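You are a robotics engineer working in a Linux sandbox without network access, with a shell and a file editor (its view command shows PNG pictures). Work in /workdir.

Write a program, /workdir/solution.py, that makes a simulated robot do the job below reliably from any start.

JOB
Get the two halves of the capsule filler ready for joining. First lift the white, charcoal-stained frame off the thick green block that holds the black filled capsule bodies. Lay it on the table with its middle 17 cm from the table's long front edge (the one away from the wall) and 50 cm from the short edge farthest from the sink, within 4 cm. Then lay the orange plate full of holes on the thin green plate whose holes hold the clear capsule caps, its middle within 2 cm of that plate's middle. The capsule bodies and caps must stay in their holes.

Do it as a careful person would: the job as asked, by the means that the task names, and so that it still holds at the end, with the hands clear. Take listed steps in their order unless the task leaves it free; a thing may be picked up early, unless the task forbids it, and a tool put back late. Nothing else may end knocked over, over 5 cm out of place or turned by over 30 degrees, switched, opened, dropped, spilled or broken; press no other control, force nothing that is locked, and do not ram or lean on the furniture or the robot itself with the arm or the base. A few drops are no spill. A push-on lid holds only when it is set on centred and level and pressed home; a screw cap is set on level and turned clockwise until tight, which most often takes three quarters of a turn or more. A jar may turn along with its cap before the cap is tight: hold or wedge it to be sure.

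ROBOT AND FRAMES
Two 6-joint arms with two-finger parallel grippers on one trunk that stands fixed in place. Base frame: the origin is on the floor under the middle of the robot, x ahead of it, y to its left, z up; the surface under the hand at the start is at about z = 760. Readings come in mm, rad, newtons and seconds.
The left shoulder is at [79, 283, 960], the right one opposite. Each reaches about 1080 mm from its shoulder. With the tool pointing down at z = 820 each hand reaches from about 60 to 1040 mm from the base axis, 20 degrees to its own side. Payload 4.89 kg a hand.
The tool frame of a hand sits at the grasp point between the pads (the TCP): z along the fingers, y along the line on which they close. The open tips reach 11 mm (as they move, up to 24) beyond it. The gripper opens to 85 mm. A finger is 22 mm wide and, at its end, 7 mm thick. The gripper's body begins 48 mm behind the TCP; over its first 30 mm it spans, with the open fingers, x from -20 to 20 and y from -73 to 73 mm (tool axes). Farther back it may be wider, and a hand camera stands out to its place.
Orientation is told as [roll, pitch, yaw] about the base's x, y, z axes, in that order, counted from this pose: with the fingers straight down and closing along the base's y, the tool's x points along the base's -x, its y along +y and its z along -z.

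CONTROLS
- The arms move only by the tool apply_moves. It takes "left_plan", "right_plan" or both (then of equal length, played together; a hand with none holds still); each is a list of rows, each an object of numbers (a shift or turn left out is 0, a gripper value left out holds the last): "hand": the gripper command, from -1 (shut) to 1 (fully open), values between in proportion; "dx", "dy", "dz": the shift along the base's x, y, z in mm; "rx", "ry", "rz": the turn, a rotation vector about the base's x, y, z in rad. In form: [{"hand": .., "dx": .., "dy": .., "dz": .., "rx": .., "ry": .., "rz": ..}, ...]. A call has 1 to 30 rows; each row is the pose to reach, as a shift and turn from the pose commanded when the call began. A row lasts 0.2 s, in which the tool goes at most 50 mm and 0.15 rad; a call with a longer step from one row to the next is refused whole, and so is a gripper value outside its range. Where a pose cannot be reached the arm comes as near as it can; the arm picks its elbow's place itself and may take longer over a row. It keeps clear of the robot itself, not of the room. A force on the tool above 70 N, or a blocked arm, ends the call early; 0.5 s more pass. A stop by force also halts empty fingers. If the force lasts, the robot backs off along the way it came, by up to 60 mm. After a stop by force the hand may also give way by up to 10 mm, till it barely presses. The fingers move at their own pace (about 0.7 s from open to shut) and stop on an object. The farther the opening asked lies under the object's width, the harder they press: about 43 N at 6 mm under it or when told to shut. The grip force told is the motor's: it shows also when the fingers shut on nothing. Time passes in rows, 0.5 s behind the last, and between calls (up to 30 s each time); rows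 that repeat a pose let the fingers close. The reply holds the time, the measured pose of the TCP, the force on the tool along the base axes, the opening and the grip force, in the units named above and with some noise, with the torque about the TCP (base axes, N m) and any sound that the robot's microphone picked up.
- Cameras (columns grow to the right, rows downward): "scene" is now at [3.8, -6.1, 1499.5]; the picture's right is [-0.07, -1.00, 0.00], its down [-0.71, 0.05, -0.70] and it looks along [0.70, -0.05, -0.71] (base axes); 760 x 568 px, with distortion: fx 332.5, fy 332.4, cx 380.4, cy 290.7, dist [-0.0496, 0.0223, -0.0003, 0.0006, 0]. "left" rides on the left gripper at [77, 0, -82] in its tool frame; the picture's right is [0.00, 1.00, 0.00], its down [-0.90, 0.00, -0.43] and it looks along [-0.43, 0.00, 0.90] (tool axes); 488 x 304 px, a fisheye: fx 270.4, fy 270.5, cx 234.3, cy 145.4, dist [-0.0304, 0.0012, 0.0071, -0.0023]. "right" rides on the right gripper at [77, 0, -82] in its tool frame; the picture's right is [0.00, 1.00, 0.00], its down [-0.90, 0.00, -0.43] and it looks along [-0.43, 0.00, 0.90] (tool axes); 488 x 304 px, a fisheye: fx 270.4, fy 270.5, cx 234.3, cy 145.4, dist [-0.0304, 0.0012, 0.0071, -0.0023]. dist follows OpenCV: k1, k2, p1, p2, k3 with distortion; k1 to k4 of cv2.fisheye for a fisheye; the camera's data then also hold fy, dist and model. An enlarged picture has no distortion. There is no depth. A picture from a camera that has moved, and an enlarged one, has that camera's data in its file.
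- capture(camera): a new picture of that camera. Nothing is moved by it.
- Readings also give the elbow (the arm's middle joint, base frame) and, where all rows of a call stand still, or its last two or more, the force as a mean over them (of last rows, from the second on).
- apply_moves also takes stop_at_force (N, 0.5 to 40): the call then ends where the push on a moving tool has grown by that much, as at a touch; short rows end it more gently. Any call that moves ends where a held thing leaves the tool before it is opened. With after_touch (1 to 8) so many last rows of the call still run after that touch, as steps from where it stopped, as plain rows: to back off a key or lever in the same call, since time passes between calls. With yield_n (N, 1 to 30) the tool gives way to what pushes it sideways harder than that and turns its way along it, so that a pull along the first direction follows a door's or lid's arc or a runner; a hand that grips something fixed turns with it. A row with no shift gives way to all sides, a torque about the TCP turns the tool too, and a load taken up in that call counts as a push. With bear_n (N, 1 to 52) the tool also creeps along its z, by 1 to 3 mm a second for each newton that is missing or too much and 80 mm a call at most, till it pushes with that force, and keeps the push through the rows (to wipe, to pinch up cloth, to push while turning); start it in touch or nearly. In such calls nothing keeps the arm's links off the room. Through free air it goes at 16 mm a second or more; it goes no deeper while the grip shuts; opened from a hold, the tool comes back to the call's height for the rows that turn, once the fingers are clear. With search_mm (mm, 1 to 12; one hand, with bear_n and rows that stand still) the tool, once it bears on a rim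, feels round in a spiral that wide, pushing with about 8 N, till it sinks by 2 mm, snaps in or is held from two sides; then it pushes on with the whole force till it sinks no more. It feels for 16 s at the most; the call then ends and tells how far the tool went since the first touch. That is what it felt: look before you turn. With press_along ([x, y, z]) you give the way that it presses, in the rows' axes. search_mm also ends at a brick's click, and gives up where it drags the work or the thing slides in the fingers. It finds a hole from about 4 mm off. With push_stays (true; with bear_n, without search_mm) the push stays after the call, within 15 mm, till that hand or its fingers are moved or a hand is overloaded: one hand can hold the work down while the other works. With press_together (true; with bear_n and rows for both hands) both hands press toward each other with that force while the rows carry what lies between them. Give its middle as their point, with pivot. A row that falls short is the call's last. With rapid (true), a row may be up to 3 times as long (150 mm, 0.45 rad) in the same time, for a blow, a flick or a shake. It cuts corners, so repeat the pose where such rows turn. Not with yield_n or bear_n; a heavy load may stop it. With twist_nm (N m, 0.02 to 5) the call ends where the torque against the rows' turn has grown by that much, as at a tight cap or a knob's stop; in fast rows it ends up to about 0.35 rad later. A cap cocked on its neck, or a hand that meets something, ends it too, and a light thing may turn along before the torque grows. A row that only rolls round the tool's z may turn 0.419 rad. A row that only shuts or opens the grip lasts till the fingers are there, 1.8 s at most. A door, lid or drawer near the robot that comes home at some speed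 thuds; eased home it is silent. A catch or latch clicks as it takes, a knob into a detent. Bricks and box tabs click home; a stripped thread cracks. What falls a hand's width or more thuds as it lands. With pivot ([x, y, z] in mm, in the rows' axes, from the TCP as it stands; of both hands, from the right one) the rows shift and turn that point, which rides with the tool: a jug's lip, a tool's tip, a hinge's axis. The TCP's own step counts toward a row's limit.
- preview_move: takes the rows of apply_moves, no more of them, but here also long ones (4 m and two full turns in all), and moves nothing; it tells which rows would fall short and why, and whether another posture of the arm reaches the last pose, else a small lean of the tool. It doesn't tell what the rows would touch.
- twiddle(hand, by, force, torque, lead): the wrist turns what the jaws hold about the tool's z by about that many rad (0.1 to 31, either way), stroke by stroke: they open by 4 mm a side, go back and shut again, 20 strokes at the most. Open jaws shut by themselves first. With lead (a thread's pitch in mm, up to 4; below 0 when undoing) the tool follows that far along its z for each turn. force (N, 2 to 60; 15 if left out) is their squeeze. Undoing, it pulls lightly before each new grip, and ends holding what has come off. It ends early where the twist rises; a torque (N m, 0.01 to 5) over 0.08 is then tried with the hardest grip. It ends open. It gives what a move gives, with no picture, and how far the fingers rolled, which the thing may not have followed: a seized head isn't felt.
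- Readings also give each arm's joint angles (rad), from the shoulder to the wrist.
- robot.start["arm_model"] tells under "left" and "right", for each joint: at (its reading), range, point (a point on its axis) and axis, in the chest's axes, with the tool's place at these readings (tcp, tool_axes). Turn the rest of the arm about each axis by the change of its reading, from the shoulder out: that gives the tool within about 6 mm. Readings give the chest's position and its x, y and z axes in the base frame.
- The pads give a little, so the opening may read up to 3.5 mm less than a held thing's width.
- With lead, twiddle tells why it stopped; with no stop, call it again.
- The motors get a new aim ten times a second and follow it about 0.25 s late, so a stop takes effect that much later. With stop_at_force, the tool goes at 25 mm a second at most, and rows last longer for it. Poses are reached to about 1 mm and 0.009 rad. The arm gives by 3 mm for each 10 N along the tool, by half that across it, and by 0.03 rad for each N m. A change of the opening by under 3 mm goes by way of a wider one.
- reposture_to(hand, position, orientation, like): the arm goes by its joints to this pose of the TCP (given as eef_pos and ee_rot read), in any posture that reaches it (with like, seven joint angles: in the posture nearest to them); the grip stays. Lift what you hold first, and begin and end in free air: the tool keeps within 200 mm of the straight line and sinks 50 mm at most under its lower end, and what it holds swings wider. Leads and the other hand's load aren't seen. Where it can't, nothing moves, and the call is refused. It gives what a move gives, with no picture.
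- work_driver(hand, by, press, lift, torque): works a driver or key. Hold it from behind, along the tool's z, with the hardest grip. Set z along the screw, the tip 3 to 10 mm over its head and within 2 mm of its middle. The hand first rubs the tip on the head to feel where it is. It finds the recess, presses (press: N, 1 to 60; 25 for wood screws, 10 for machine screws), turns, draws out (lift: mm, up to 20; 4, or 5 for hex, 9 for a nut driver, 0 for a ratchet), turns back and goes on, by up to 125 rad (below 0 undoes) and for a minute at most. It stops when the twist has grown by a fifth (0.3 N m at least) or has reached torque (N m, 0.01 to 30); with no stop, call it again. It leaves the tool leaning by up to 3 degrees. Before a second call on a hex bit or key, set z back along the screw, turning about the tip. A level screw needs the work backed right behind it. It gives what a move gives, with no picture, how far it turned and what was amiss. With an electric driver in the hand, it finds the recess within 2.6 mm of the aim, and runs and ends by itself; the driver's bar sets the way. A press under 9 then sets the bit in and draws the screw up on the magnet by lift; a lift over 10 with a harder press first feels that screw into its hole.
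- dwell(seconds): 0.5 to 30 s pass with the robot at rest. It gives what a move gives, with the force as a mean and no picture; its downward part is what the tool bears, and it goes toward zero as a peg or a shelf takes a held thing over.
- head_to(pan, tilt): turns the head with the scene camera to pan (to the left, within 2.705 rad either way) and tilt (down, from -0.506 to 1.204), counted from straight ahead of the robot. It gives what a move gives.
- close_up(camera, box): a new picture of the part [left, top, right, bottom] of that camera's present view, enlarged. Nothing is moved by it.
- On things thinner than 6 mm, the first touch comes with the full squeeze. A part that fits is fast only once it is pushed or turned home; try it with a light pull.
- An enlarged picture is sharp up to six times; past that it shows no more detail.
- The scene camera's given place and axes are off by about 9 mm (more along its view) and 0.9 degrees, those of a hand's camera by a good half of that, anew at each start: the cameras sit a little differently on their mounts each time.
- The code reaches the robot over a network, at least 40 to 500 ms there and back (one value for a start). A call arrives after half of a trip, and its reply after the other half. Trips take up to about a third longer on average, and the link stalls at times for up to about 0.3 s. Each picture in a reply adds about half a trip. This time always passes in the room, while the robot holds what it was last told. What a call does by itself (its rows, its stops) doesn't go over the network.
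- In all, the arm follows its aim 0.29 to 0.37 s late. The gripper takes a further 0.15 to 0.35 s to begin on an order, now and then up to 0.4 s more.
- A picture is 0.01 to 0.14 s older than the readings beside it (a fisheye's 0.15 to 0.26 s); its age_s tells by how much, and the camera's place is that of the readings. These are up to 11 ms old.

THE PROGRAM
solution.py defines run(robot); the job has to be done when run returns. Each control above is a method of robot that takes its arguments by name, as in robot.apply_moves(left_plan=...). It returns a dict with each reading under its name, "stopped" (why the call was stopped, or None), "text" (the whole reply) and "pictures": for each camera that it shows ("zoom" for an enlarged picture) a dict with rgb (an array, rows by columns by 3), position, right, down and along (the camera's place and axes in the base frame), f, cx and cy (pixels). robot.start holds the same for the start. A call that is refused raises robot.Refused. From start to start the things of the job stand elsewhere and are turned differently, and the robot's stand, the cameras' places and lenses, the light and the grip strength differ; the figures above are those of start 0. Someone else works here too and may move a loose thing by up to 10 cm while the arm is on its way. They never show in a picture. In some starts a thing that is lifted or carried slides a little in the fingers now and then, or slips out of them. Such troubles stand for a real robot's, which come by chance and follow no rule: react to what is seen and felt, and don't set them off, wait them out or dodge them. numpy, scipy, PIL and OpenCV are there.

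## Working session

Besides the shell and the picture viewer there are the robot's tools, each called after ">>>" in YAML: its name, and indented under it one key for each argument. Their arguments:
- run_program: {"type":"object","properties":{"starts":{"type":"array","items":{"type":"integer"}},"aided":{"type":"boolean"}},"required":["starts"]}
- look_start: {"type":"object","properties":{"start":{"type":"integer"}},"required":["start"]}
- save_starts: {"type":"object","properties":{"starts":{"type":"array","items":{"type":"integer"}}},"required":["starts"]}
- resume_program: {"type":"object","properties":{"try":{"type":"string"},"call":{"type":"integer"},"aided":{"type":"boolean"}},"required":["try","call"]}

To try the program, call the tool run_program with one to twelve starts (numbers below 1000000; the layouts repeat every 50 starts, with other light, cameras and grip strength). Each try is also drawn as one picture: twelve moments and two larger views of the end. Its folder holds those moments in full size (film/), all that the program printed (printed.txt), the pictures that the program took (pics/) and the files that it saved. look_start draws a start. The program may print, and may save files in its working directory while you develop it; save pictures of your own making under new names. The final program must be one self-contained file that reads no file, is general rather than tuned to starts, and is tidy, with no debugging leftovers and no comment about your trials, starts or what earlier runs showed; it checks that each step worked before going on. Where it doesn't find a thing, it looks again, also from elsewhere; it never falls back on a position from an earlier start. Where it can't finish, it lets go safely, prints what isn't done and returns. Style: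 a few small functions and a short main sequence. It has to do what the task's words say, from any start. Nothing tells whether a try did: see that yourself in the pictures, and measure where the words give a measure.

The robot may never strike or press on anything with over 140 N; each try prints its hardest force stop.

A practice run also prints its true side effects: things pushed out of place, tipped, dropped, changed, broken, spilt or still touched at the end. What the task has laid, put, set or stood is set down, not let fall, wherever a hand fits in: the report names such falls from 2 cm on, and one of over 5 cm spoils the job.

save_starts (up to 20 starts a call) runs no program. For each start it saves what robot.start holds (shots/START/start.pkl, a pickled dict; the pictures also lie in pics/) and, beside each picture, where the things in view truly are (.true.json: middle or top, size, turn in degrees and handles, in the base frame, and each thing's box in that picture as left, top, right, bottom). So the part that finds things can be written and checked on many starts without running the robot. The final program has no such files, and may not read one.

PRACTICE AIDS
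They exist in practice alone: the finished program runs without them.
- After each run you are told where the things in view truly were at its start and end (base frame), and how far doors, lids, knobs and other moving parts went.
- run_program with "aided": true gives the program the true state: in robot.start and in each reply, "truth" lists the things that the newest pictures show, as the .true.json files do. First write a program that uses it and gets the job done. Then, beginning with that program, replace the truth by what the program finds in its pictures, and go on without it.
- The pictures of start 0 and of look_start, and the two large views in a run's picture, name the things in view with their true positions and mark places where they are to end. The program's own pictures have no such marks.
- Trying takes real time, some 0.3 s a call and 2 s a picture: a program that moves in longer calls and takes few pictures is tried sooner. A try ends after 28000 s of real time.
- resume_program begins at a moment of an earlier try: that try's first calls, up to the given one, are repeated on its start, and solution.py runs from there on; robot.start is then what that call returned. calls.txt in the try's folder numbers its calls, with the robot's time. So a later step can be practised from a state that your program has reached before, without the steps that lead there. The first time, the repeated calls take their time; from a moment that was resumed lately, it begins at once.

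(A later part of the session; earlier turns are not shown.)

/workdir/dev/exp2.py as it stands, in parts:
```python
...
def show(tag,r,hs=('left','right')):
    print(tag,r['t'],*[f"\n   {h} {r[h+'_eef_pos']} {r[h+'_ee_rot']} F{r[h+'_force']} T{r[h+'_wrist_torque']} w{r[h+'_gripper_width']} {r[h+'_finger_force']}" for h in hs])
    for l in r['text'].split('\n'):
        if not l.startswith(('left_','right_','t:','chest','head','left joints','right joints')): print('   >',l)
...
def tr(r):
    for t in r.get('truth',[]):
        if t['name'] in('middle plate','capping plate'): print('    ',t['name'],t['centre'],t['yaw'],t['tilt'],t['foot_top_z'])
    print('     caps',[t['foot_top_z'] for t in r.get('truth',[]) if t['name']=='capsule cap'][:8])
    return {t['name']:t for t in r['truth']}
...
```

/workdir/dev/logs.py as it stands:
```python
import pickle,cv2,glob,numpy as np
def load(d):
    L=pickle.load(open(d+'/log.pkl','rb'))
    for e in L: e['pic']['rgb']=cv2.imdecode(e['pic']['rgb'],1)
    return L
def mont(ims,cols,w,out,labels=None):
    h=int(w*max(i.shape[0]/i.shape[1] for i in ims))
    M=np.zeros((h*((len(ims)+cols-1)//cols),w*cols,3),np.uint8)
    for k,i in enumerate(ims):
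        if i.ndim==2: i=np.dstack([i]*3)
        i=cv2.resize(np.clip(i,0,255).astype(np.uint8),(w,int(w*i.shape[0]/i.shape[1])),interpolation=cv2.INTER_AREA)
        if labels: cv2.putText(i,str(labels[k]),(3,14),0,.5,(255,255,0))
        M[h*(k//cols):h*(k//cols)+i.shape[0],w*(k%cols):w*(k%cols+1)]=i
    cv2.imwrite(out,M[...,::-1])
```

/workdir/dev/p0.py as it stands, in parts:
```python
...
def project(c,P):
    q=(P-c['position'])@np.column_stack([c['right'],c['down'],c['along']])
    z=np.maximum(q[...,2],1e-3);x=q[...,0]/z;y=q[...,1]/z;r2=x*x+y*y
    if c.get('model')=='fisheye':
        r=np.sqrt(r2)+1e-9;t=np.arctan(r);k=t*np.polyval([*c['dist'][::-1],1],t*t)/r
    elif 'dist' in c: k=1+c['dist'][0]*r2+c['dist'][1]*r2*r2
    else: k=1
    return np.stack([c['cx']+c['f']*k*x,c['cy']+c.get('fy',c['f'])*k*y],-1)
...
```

View /workdir/dev/a.png

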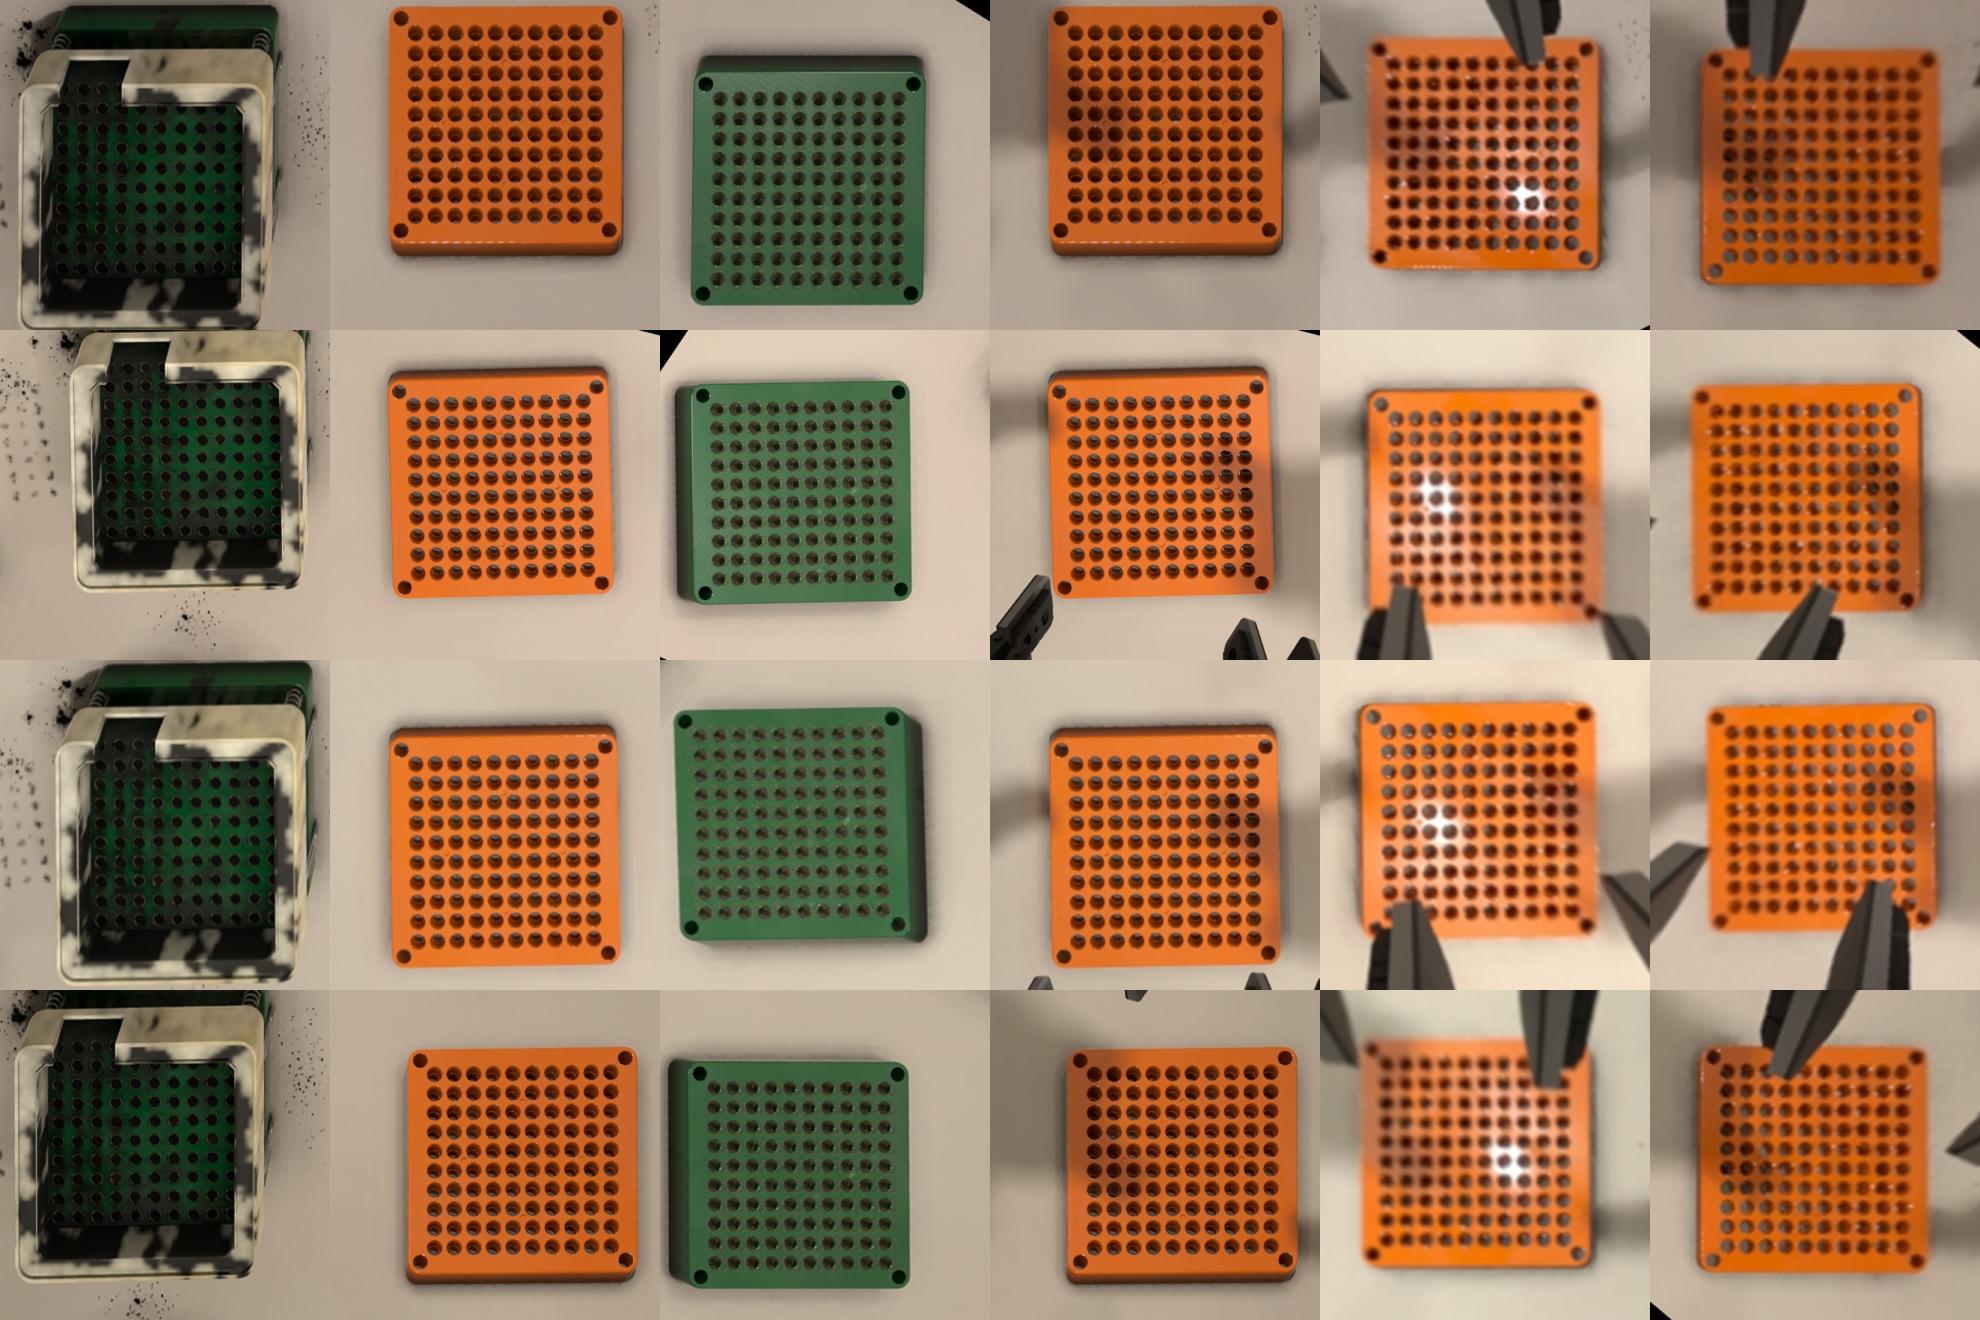

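View /workdir/dev/b.png

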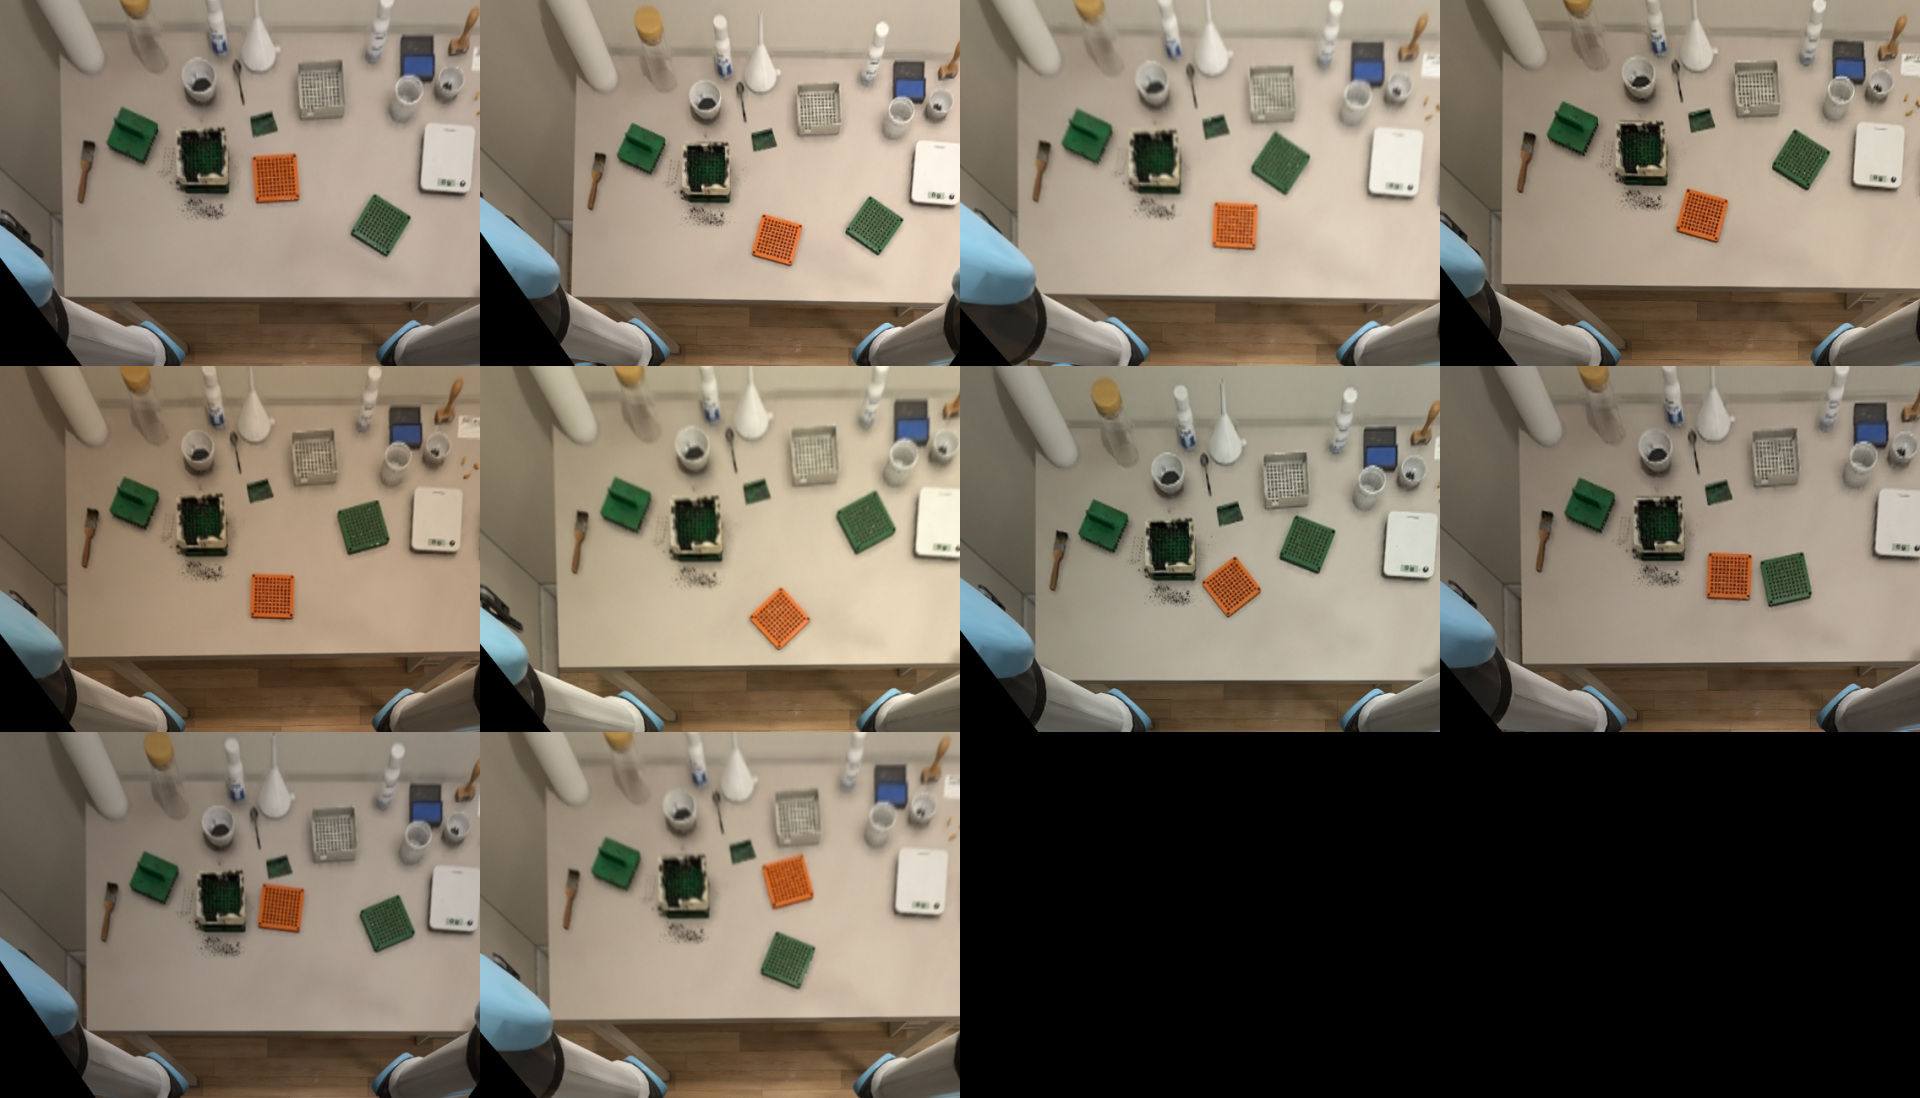

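```bash
cd /workdir/dev; cat > vis.py <<'E'
from collections import namedtuple
from itertools import product

import cv2
import numpy as np
from numpy.linalg import inv, norm
from scipy.ndimage import maximum_filter
from scipy.optimize import least_squares
from scipy.spatial.transform import Rotation

TABLE_Z = 760.0
QUARTER = np.pi / 2
SIDE = {"left": 1, "right": -1}

# half: half width; height: of the top face; holes: height at which its holes show;
# channel: the colour channel in which they show best.
Part = namedtuple("Part", "name half height holes channel")
ORANGE = Part("orange plate", 76.3, 9.0, 9.0, 0)
GREEN = Part("cap plate", 76.3, 12.0, 13.0, 1)
BLOCK = Part("block", 80.0, 48.0, 37.0, 1)
FRAME = Part("frame", 80.0, 20.5, None, None)
RAIL = 16.5
FRAME_SEAT = 31.2
PITCH = 13.0
HOLES = np.array([(x * PITCH, y * PITCH) for x, y in product(np.arange(10) - 4.5, repeat=2)]
                 + list(product((-68.0, 68.0), repeat=2)))


def pose(at=(0, 0, 0), turn=(0, 0, 0)):
    """4 x 4 pose, or a stack of them, from a position and a rotation vector."""
    at, turn = np.broadcast_arrays(np.asarray(at, float), np.asarray(turn, float))
    T = np.tile(np.eye(4), at.shape[:-1] + (1, 1))
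    T[..., :3, :3] = Rotation.from_rotvec(turn.copy()).as_matrix()
    T[..., :3, 3] = at
    return T


def lying(xy, angle=0.0, height=0.0):
    """Level pose at a height over the table."""
    return pose((xy[0], xy[1], TABLE_Z + height), (0, 0, angle))


def place(T):
    return T[..., :3, 3]


def yaw(T):
    return np.arctan2(T[1, 0], T[0, 0])


def tilt(T):
    return np.arccos(min(T[2, 2], 1.0))


def carried(T, points):
    return np.asarray(points, float) @ np.swapaxes(T[..., :3, :3], -1, -2) + T[..., None, :3, 3]


class View:
    """A picture, with the pose of its camera corrected by the camera's mounting error."""

    def __init__(self, camera, picture, mounts):
        self.camera, self.lens, self.mounts = camera, picture, mounts
        self.rgb = np.asarray(picture["rgb"], np.float32)
        self.told = pose(picture["position"])
        self.told[:3, :3] = np.column_stack([picture[k] for k in ("right", "down", "along")])

    @property
    def pose(self):
        return self.told @ self.mounts[self.camera]

    def pixels(self, points):
        lens, T = self.lens, self.pose
        q = (points - place(T)) @ T[:3, :3]
        xy = q[..., :2] / np.maximum(q[..., 2:], 1e-3)
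        if "dist" in lens:
            r = norm(xy, axis=-1, keepdims=True) + 1e-9
            if lens["model"] == "fisheye":
                angle = np.arctan(r)
                xy = xy * angle / r * np.polyval([*lens["dist"][::-1], 1], angle ** 2)
            else:
                xy = xy * (1 + lens["dist"][0] * r ** 2 + lens["dist"][1] * r ** 4)
        return xy * (lens["f"], lens.get("fy", lens["f"])) + (lens["cx"], lens["cy"])

    def flattened(self, plane, half, step):
        """The picture as seen square on to a plane, and each pixel's point in that plane."""
        x, y = np.meshgrid(*[np.arange(-half, half + step / 2, step)] * 2)
        grid = np.dstack([x, y, 0 * x])
        return sample(self.rgb, self.pixels(carried(plane, grid))), grid


def sample(image, pixels):
    return cv2.remap(image, pixels.astype(np.float32), None, cv2.INTER_LINEAR)


def blur(image, sigma):
    return cv2.GaussianBlur(image.astype(np.float32), (0, 0), sigma)


def peaks(score, spacing, least):
    """Rows and columns of a score's local maxima, the highest first."""
    rows, cols = np.nonzero((score == maximum_filter(score, spacing)) & (score > least))
    order = np.argsort(-score[rows, cols])
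    return rows[order], cols[order]


def find_holes(view, plane, channel):
    """Middles of dark round spots of a capsule's width, in the plane's own axes."""
    step = 0.5
    image, grid = view.flattened(plane, 140, step)
    gy, gx = np.gradient(blur(np.log(image[..., channel] + 10), 1))
    size = np.sqrt(gx ** 2 + gy ** 2 + 0.06 ** 2)
    y, x = np.mgrid[-14:15, -14:15] * step
    r = np.hypot(x, y) + 1e-9
    ring = np.exp(-0.5 * ((r - 4.3) / 0.6) ** 2)
    ring /= ring.sum() * r
    score = cv2.filter2D(gx / size, -1, ring * x) + cv2.filter2D(gy / size, -1, ring * y)
    rows, cols = (index + 1 for index in peaks(score[1:-1, 1:-1], 13, 0.35))
    holes = grid[rows, cols]
    for axis, (dr, dc) in enumerate(((0, 1), (1, 0))):
        before, at, after = (score[rows + k * dr, cols + k * dc] for k in (-1, 0, 1))
        holes[:, axis] += step * (after - before) / (4 * at - 2 * after - 2 * before + 1e-9)
    return holes


def match_holes(view, part, guess):
    """The part's holes that the view shows near the guess: points on the part, and pixels."""
    plane = guess @ pose((0, 0, part.holes))
    holes = find_holes(view, plane, part.channel)
    spots = holes[:, 0] + 1j * holes[:, 1]
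    links = (spots[:, None] - spots).ravel()
    links = links[abs(abs(links) - PITCH) < 3]
    heading = np.exp(0.25j * np.angle(np.sum(links ** 4)))
    rows = [links[abs(np.angle(links / way)) < 0.3] for way in (heading, 1j * heading)]
    if min(map(len, rows)) < 8:
        return np.zeros((0, 3)), np.zeros((0, 2))
    basis = np.array([(np.median(row.real), np.median(row.imag)) for row in rows])
    cells = holes[:, :2] @ inv(basis)
    phase = np.angle(-np.exp(2j * np.pi * cells).sum(0)) / (2 * np.pi)
    middles = phase + np.array(list(product(range(-4, 5), repeat=2)))
    gaps = norm((middles[:, None] + HOLES / PITCH)[:, :, None] - cells, axis=-1)
    weights = np.r_[np.ones(100), [3] * 4]
    gaps = gaps[np.argmax((gaps.min(2) < 0.16) @ weights - 0.5 * norm(middles, axis=1))]
    seen = gaps.min(1) < 0.16
    points = np.column_stack([HOLES[seen], np.full(seen.sum(), part.holes)])
    return points, view.pixels(carried(plane, holes[gaps.argmin(1)[seen]]))


def misfit(T, view, points, pixels):
    """How far (mm, across the line of sight) points of a part at T lie from their pixels."""
    scale = norm(place(T) - place(view.told)) / view.lens["f"]
    return ((view.pixels(carried(T, points)) - pixels) * scale).ravel()


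def solve(residuals, count):
    return least_squares(residuals, np.zeros(count), loss="soft_l1", f_scale=0.3, x_scale="jac").x


def fit_mounts(mounts, shots):
    """Sets the cameras' mounting errors so that they all agree on a plate lying on the table.

    Each shot is a rough pose of the plate and its matches in pictures of one moment.
    """
    def residuals(x):
        errors, shifts = x[:18].reshape(3, 6), x[18:].reshape(-1, 3)
        mounts.update({camera: pose(e[:3], e[3:]) for camera, e in zip(mounts, errors)})
        found = [misfit(T @ pose((dx, dy, 0), (0, 0, angle)), *match)
                 for (T, matches), (dx, dy, angle) in zip(shots, shifts) for match in matches]
        return np.concatenate(found + [(errors * np.repeat((0.1, 60), 3)).ravel()])

    return np.median(abs(residuals(solve(residuals, 18 + 3 * len(shots)))))
E
cat > t1.py <<'E'
from vis import *
import vis,time
from logs import *
np.set_printoptions(precision=2,suppress=True,linewidth=200)
def tp(t,h=0): return lying(t.get('centre',t.get('top')),np.radians(t['yaw']),h)
def free(T,ms):
    x=solve(lambda x:np.concatenate([misfit(T@pose(x[:3],x[3:]),*m) for m in ms]),6); return T@pose(x[:3],x[3:])
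def lev(T,ms):
    f=lambda x:T@pose((x[0],x[1],0),(0,0,x[2]))
    return f(solve(lambda x:np.concatenate([misfit(f(x),*m) for m in ms]),3))
def err(T,U): return np.r_[place(T)-place(U),(np.degrees(yaw(T)-yaw(U))+45)%90-45,np.degrees(tilt(T))]
def calib(L):
    M={c:np.eye(4) for c in('scene','left','right')}
    for e in L: e['v']=View(e['cam'],e['pic'],M)
    C=[e for e in L if e['tag']=='cal']
    O=tp(C[0]['truth']['middle plate'])
    ms=[(e['v'],*match_holes(e['v'],ORANGE,O)) for e in C]
    r=fit_mounts(M,[(O,ms)])
    return M,O,ms,r
if __name__=='__main__':
  RES=[]
  for d in sorted(glob.glob('../runs/008_*')):
    L=load(d);t=time.time()
    M,O,ms,r=calib(L)
    G=tp(L[4]['truth']['capping plate face']); g=[(L[4]['v'],*match_holes(L[4]['v'],GREEN,G))]
    B=tp(L[2]['truth']['powder guard frame']); b=[(L[2]['v'],*match_holes(L[2]['v'],BLOCK,B))]
    print(d[-7:],[len(m[1]) for m in ms+g+b],f'{r:.3f} {time.time()-t:.1f}s O',err(lev(O,ms),O)[[0,1,3]],'G',err(lev(G,g),G)[[0,1,3]],err(free(G,g),G),'B',err(free(B,b),B) if len(b[0][1]) else 0)
    T=free(O,ms[:1]); h=find_holes(ms[0][0],T@pose((0,0,9)),0); RES+=[abs(p[:2]) for p in h if min(abs(p[:2]))>64 and max(abs(p[:2]))<72]
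  print(np.median(RES,0))
E
python3 t1.py
```

```text
_start1 [104, 103, 103, 102, 101, 101, 104, 85] 0.085 0.8s O [-0.63 -0.66  0.01] G [-1.95  0.    0.45] [-0.6  -0.69 -1.44  0.48  0.14] B [13.6   0.22 -1.25 -0.02  0.66]
start10 [104, 102, 103, 99, 104, 102, 104, 87] 0.170 0.7s O [ 0.89  0.75 -0.58] G [ 0.43  0.46 -0.08] [ 0.3   0.49  0.11 -0.13  0.17] B [ 3.35  1.34 -2.66 -0.28  0.32]
start12 [104, 103, 102, 99, 100, 96, 104, 78] 0.122 0.7s O [-0.47 -0.41 -0.16] G [-1.15 -0.67 -0.46] [-0.78 -0.74 -0.32 -0.5   0.12] B [13.19 -0.3  -1.52 -0.21  0.49]
start15 [104, 100, 102, 101, 103, 101, 104, 87] 0.104 0.8s O [ 0.59 -1.4   0.12] G [ 0.36 -1.49  0.44] [ 0.29 -1.5   0.04  0.39  0.15] B [15.02 -0.39 -2.28 -0.04  0.39]
_start2 [104, 104, 103, 100, 101, 98, 104, 79] 0.187 0.7s O [ 0.78 -0.36  0.77] G [2.76 0.92 0.21] [2.29 1.04 0.35 0.15 0.17] B [13.94  1.98 -2.5   0.2   0.39]
start20 [104, 104, 103, 97, 104, 104, 104, 79] 0.112 0.8s O [ 0.01  0.85 -0.29] G [-0.2   1.29  0.47] [-0.02  1.17 -0.16  0.42  0.16] B [13.63  1.72 -2.19 -0.16  0.39]
start29 [104, 104, 99, 104, 104, 103, 104, 89] 0.156 0.8s O [ 0.57 -1.45  0.44] G [ 2.5  -0.48  0.97] [ 2.6  -0.54 -0.11  0.91  0.18] B [-0.   -0.04 -2.14  0.34  0.39]
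_start3 [104, 104, 104, 98, 100, 100, 104, 87] 0.092 0.8s O [ 0.52 -1.21  0.43] G [ 1.02 -1.19  0.04] [ 1.6  -1.41 -0.62 -0.01  0.15] B [13.27 -0.11 -1.82  0.1   0.38]
_start6 [104, 100, 104, 103, 99, 100, 104, 85] 0.116 0.8s O [0.19 0.37 0.04] G [-2.12  0.95 -0.2 ] [-1.25  0.55 -0.77 -0.18  0.09] B [ 1.67  1.21 -1.1  -0.38  0.51]
_start8 [104, 102, 98, 104, 100, 102, 104, 72] 0.108 0.7s O [-0.76  0.57 -0.74] G [-1.76  2.24  0.05] [-0.34  2.03 -1.53  0.07  0.08] B [ 5.15  1.41 -3.73 -0.97  0.3 ]
[67.99 68.01]
```

```bash
cd /workdir/dev; cat >> vis.py <<'E'


def fit_plate(views, part, guess, least=30):
    """Pose of a plate near the guess, or None where too few of its holes show."""
    matches = sorted(((view, *match_holes(view, part, guess)) for view in views),
                     key=lambda match: -len(match[1]))
    if len(matches[0][1]) < least:
        return None
    T, used = guess, matches[:1]
    for _ in range(2):
        x = solve(lambda x: np.concatenate([misfit(T @ pose(x[:3], x[3:]), *m) for m in used]), 6)
        T = T @ pose(x[:3], x[3:])
        used = [m for m in matches if len(m[1]) >= 15 and np.mean(abs(misfit(T, *m))) < 1.5]
        if not used:
            return None
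    return T


def colours(rgb):
    """Masks of what has the colour of each part."""
    r, g, b = np.moveaxis(rgb + 4, -1, 0)
    green = (g > 1.2 * r) & (g > 1.1 * b)
    dark = (r + g + b < 0.3 * np.median(r + g + b)) & (r + g + b > 13)
    return {ORANGE: (r > 1.55 * g) & (r > 2.2 * b) & (r > 70),
            GREEN: green & ~dark, BLOCK: dark | (green & (g > 2.5 * r))}


def coloured_spots(view, part):
    """Level poses at which a patch of the part's colour and size lies, the likeliest first."""
    plane = lying((800, 0), height=part.holes)
    image, grid = view.flattened(plane, 640, 4)
    share = blur(colours(image)[part], 11)
    return [lying(xy) for xy in carried(plane, grid[peaks(share, 35, 0.3)])[:4]]


def edge_field(view, at, width):
    """Strength and direction (as a doubled angle) of edges, spread over so many mm at a point."""
    gy, gx = np.gradient(blur(np.log(view.rgb + 25), 1), axis=(0, 1))
    field = np.dstack([(gx * gx - gy * gy).sum(2), 2 * (gx * gy).sum(2)])
    field /= (gx * gx + gy * gy).sum(2, keepdims=True) + 0.002
    return blur(field, width * view.lens["f"] / norm(at - place(view.pose)))


def frame_scores(poses, view, field, samples):
    """For each pose, how well the frame's visible edges fall on edges of the picture."""
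    outer, inner, top = FRAME.half, FRAME.half - RAIL, FRAME.height
    edges = [(outer, top, 0), (inner, top, 0), (outer, 0, 1), (inner, 6, -1)]
    points, ways, facings = [], [], []
    for k, (x, z, facing), y in product(range(4), edges, np.linspace(-0.85, 0.85, samples)):
        R = pose(turn=(0, 0, k * QUARTER))[:3, :3]
        points.append(R @ (x, x * y, z))
        ways.append(R[:, 1])
        facings.append(facing * R[:, 0])
    eyes = carried(inv(poses), [place(view.pose)])
    visible = np.sum((eyes - points) * facings, axis=2) >= 0
    pixels = view.pixels(carried(poses, points))
    u, v = np.moveaxis(view.pixels(carried(poses, np.add(points, ways))) - pixels, -1, 0)
    found = sample(field, pixels)
    agreement = ((v * v - u * u) * found[..., 0] - 2 * u * v * found[..., 1]) / (u * u + v * v)
    return np.sum(agreement * visible, axis=1) / visible.sum(1)


def fit_frame(views, poses):
    """The frame's pose, refined from the best of a stack of poses, and how well it fits."""
    at, chance = place(poses).mean(0), np.random.default_rng(0)
    for width, kept, rounds in ((3.0, 24, 5), (1.5, 8, 6), (0.6, 3, 8)):
        fields = [edge_field(view, at, width) for view in views]

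        def rate(stack):
            samples = 6 if width > 2 else 12
            return np.mean([frame_scores(stack, *pair, samples) for pair in zip(views, fields)], 0)

        poses = poses[np.argsort(-rate(poses))[:kept]]
        for _ in range(rounds):
            steps = chance.normal(size=(2, 100, 3)) * np.linspace(0, 1.2 * width, 100)[:, None]
            tries = poses[:, None] @ pose(steps[0], steps[1] / 100)
            scores = rate(tries.reshape(-1, 4, 4)).reshape(len(poses), -1)
            poses = tries[np.arange(len(poses)), scores.argmax(1)]
    return poses[scores.max(1).argmax()], scores.max()


def poses_around(T, reach):
    """A grid of shifts and turns of a square part in its own plane."""
    shifts = np.arange(-reach, reach + 1, 6)
    grid = np.array(list(product(shifts, shifts, [0], [0], [0], np.radians(np.arange(-45, 45, 5)))))
    return T @ pose(grid[:, :3], grid[:, 3:])


def find_table_edge(view, start, heading):
    """First long straight edge met from a point on the table: its outward normal and offset."""
    best = 0, None
    for angle in heading + np.radians(np.arange(-10, 10.1, 0.5)):
        image, grid = view.flattened(lying(start, angle) @ pose((450, 0, 0)), 350, 2)
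        steps = np.gradient(blur(np.log(image[25:-25] + 10), 1), axis=1)
        strength = np.maximum(np.percentile(steps, 35, axis=0), -np.percentile(steps, 65, axis=0)).max(1)
        found = np.flatnonzero((strength == maximum_filter(strength, 9)) & (strength > 0.012))
        if len(found) and strength[found[0]] > best[0]:
            normal = np.array([np.cos(angle), np.sin(angle)])
            best = strength[found[0]], (normal, normal @ start[:2] + 450 + grid[0, found[0], 0])
    return best
E
cat > t2.py <<'E'
from t1 import *
ims=[]
def drawframe(v,T):
    im=v.rgb.copy()
    for x,z in((80,20.5),(63.5,20.5),(80,0)):
        P=np.array([[x,x,z],[x,-x,z],[-x,-x,z],[-x,x,z],[x,x,z]]);P=np.concatenate([np.linspace(a,b,12) for a,b in zip(P,P[1:])])
        for p in v.pixels(carried(T,P)): cv2.circle(im,(int(p[0]*4),int(p[1]*4)),6,(255,0,255),-1,cv2.LINE_AA,2)
    return im
if __name__=='__main__':
  for d in sorted(glob.glob('../runs/008_*')):
    L=load(d);M,O,ms,r=calib(L);tr=L[4]['truth']
    F=tp(tr['powder guard frame'],31.2);t=time.time()
    o=d[-7:]
    for p,n in((ORANGE,'middle plate'),(GREEN,'capping plate face'),(BLOCK,'powder guard frame')):
        o+=str([int(norm(place(s)-place(tp(tr[n])))) for s in coloured_spots(L[0]['v'],p)])
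    B=coloured_spots(L[0]['v'],BLOCK)[0]
    T,s=fit_frame([L[2]['v']],poses_around(F@pose((15,-10,0),(0,0,.3)),42));o+=f' {err(T,F)} {s:.2f} {time.time()-t:.1f}s'
    ims.append(drawframe(L[2]['v'],T))
    H=[e['v'] for e in L if e['tag']=='hover'][1:]
    T,s=fit_frame(H,T[None]);o+=f' {err(T,F)} {s:.2f}'
    ims.append(drawframe(H[1],T));t=time.time()
    for h,tv in((np.pi,430-tr['work table']['top'][0]),(QUARTER,780+tr['work table']['top'][1])):
        s,(n,off)=find_table_edge(L[0]['v'],place(F),h);g=place(F)[:2]-[260,0];o+=f' | {s:.3f} {off-n@g:.1f}'
    print(o,f'{time.time()-t:.1f}s')
  mont(ims[:6],3,660,'a.png')
E
python3 t2.py
```

```text
_start1[3][5, 895][13, 708, 931] [-5.12 -2.06  3.85  0.65  1.2 ] 0.51 0.4s [ 0.01 -0.12 -0.22 -0.14  0.45] 0.50 | 0.242 170.0 | 0.091 497.7 1.1s
start10[2][3, 882][14, 718, 896] [-4.87 -1.    4.78  0.97  1.39] 0.51 0.5s [ 0.43  0.51  0.15 -0.06  0.56] 0.51 | 0.258 168.0 | 0.093 498.0 1.1s
start12[1][6, 672][12, 962, 702] [-2.84 -1.79  1.52  0.59  1.17] 0.56 0.5s [-0.16 -0.61 -0.77 -0.65  0.35] 0.52 | 0.219 170.0 | 0.062 498.0 1.1s
start15[1][2, 795][15, 758, 969] [ 4.23 -1.41 -2.97  2.7   2.8 ] 0.51 0.5s [ 0.57 -0.5  -0.47 -0.32  0.61] 0.53 | 0.255 170.0 | 0.098 498.0 1.1s
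_start2[3][812, 21][11, 969, 758] [-3.58 -0.06  1.69  1.15  1.24] 0.53 0.4s [ 0.41  0.4  -0.86  0.2   0.28] 0.54 | 0.255 170.0 | 0.086 495.7 1.1s
start20[3][6, 812][14, 896] [-3.9   0.25  2.22  0.98  1.2 ] 0.55 0.5s [-0.62  0.87 -0.12 -0.34  0.05] 0.54 | 0.228 170.0 | 0.074 500.0 1.1s
start29[3][2, 713][11, 896, 250, 658] [-4.85 -2.08  2.89  1.08  1.03] 0.49 0.4s [ 1.17 -0.56 -1.54  0.06  0.29] 0.49 | 0.292 170.0 | 0.094 495.7 1.1s
_start3[1][6, 718][12, 898, 718] [-4.97 -2.03  3.24  1.33  1.61] 0.53 0.4s [ 1.   -0.57 -1.24 -0.25  0.4 ] 0.52 | 0.270 170.0 | 0.095 495.7 1.0s
_start6[4][6, 842][12, 718, 893] [-5.75 -0.97  5.59  0.82  1.41] 0.51 0.5s [ 0.16  0.51  0.67 -0.61  0.14] 0.49 | 0.237 170.0 | 0.083 502.0 1.1s
_start8[3][10, 683][15, 758, 964] [-1.65 -0.27  2.27  0.62  1.52] 0.55 0.4s [-1.17  0.54  1.14 -0.24  0.87] 0.50 | 0.198 168.0 | 0.068 504.3 1.1s
```

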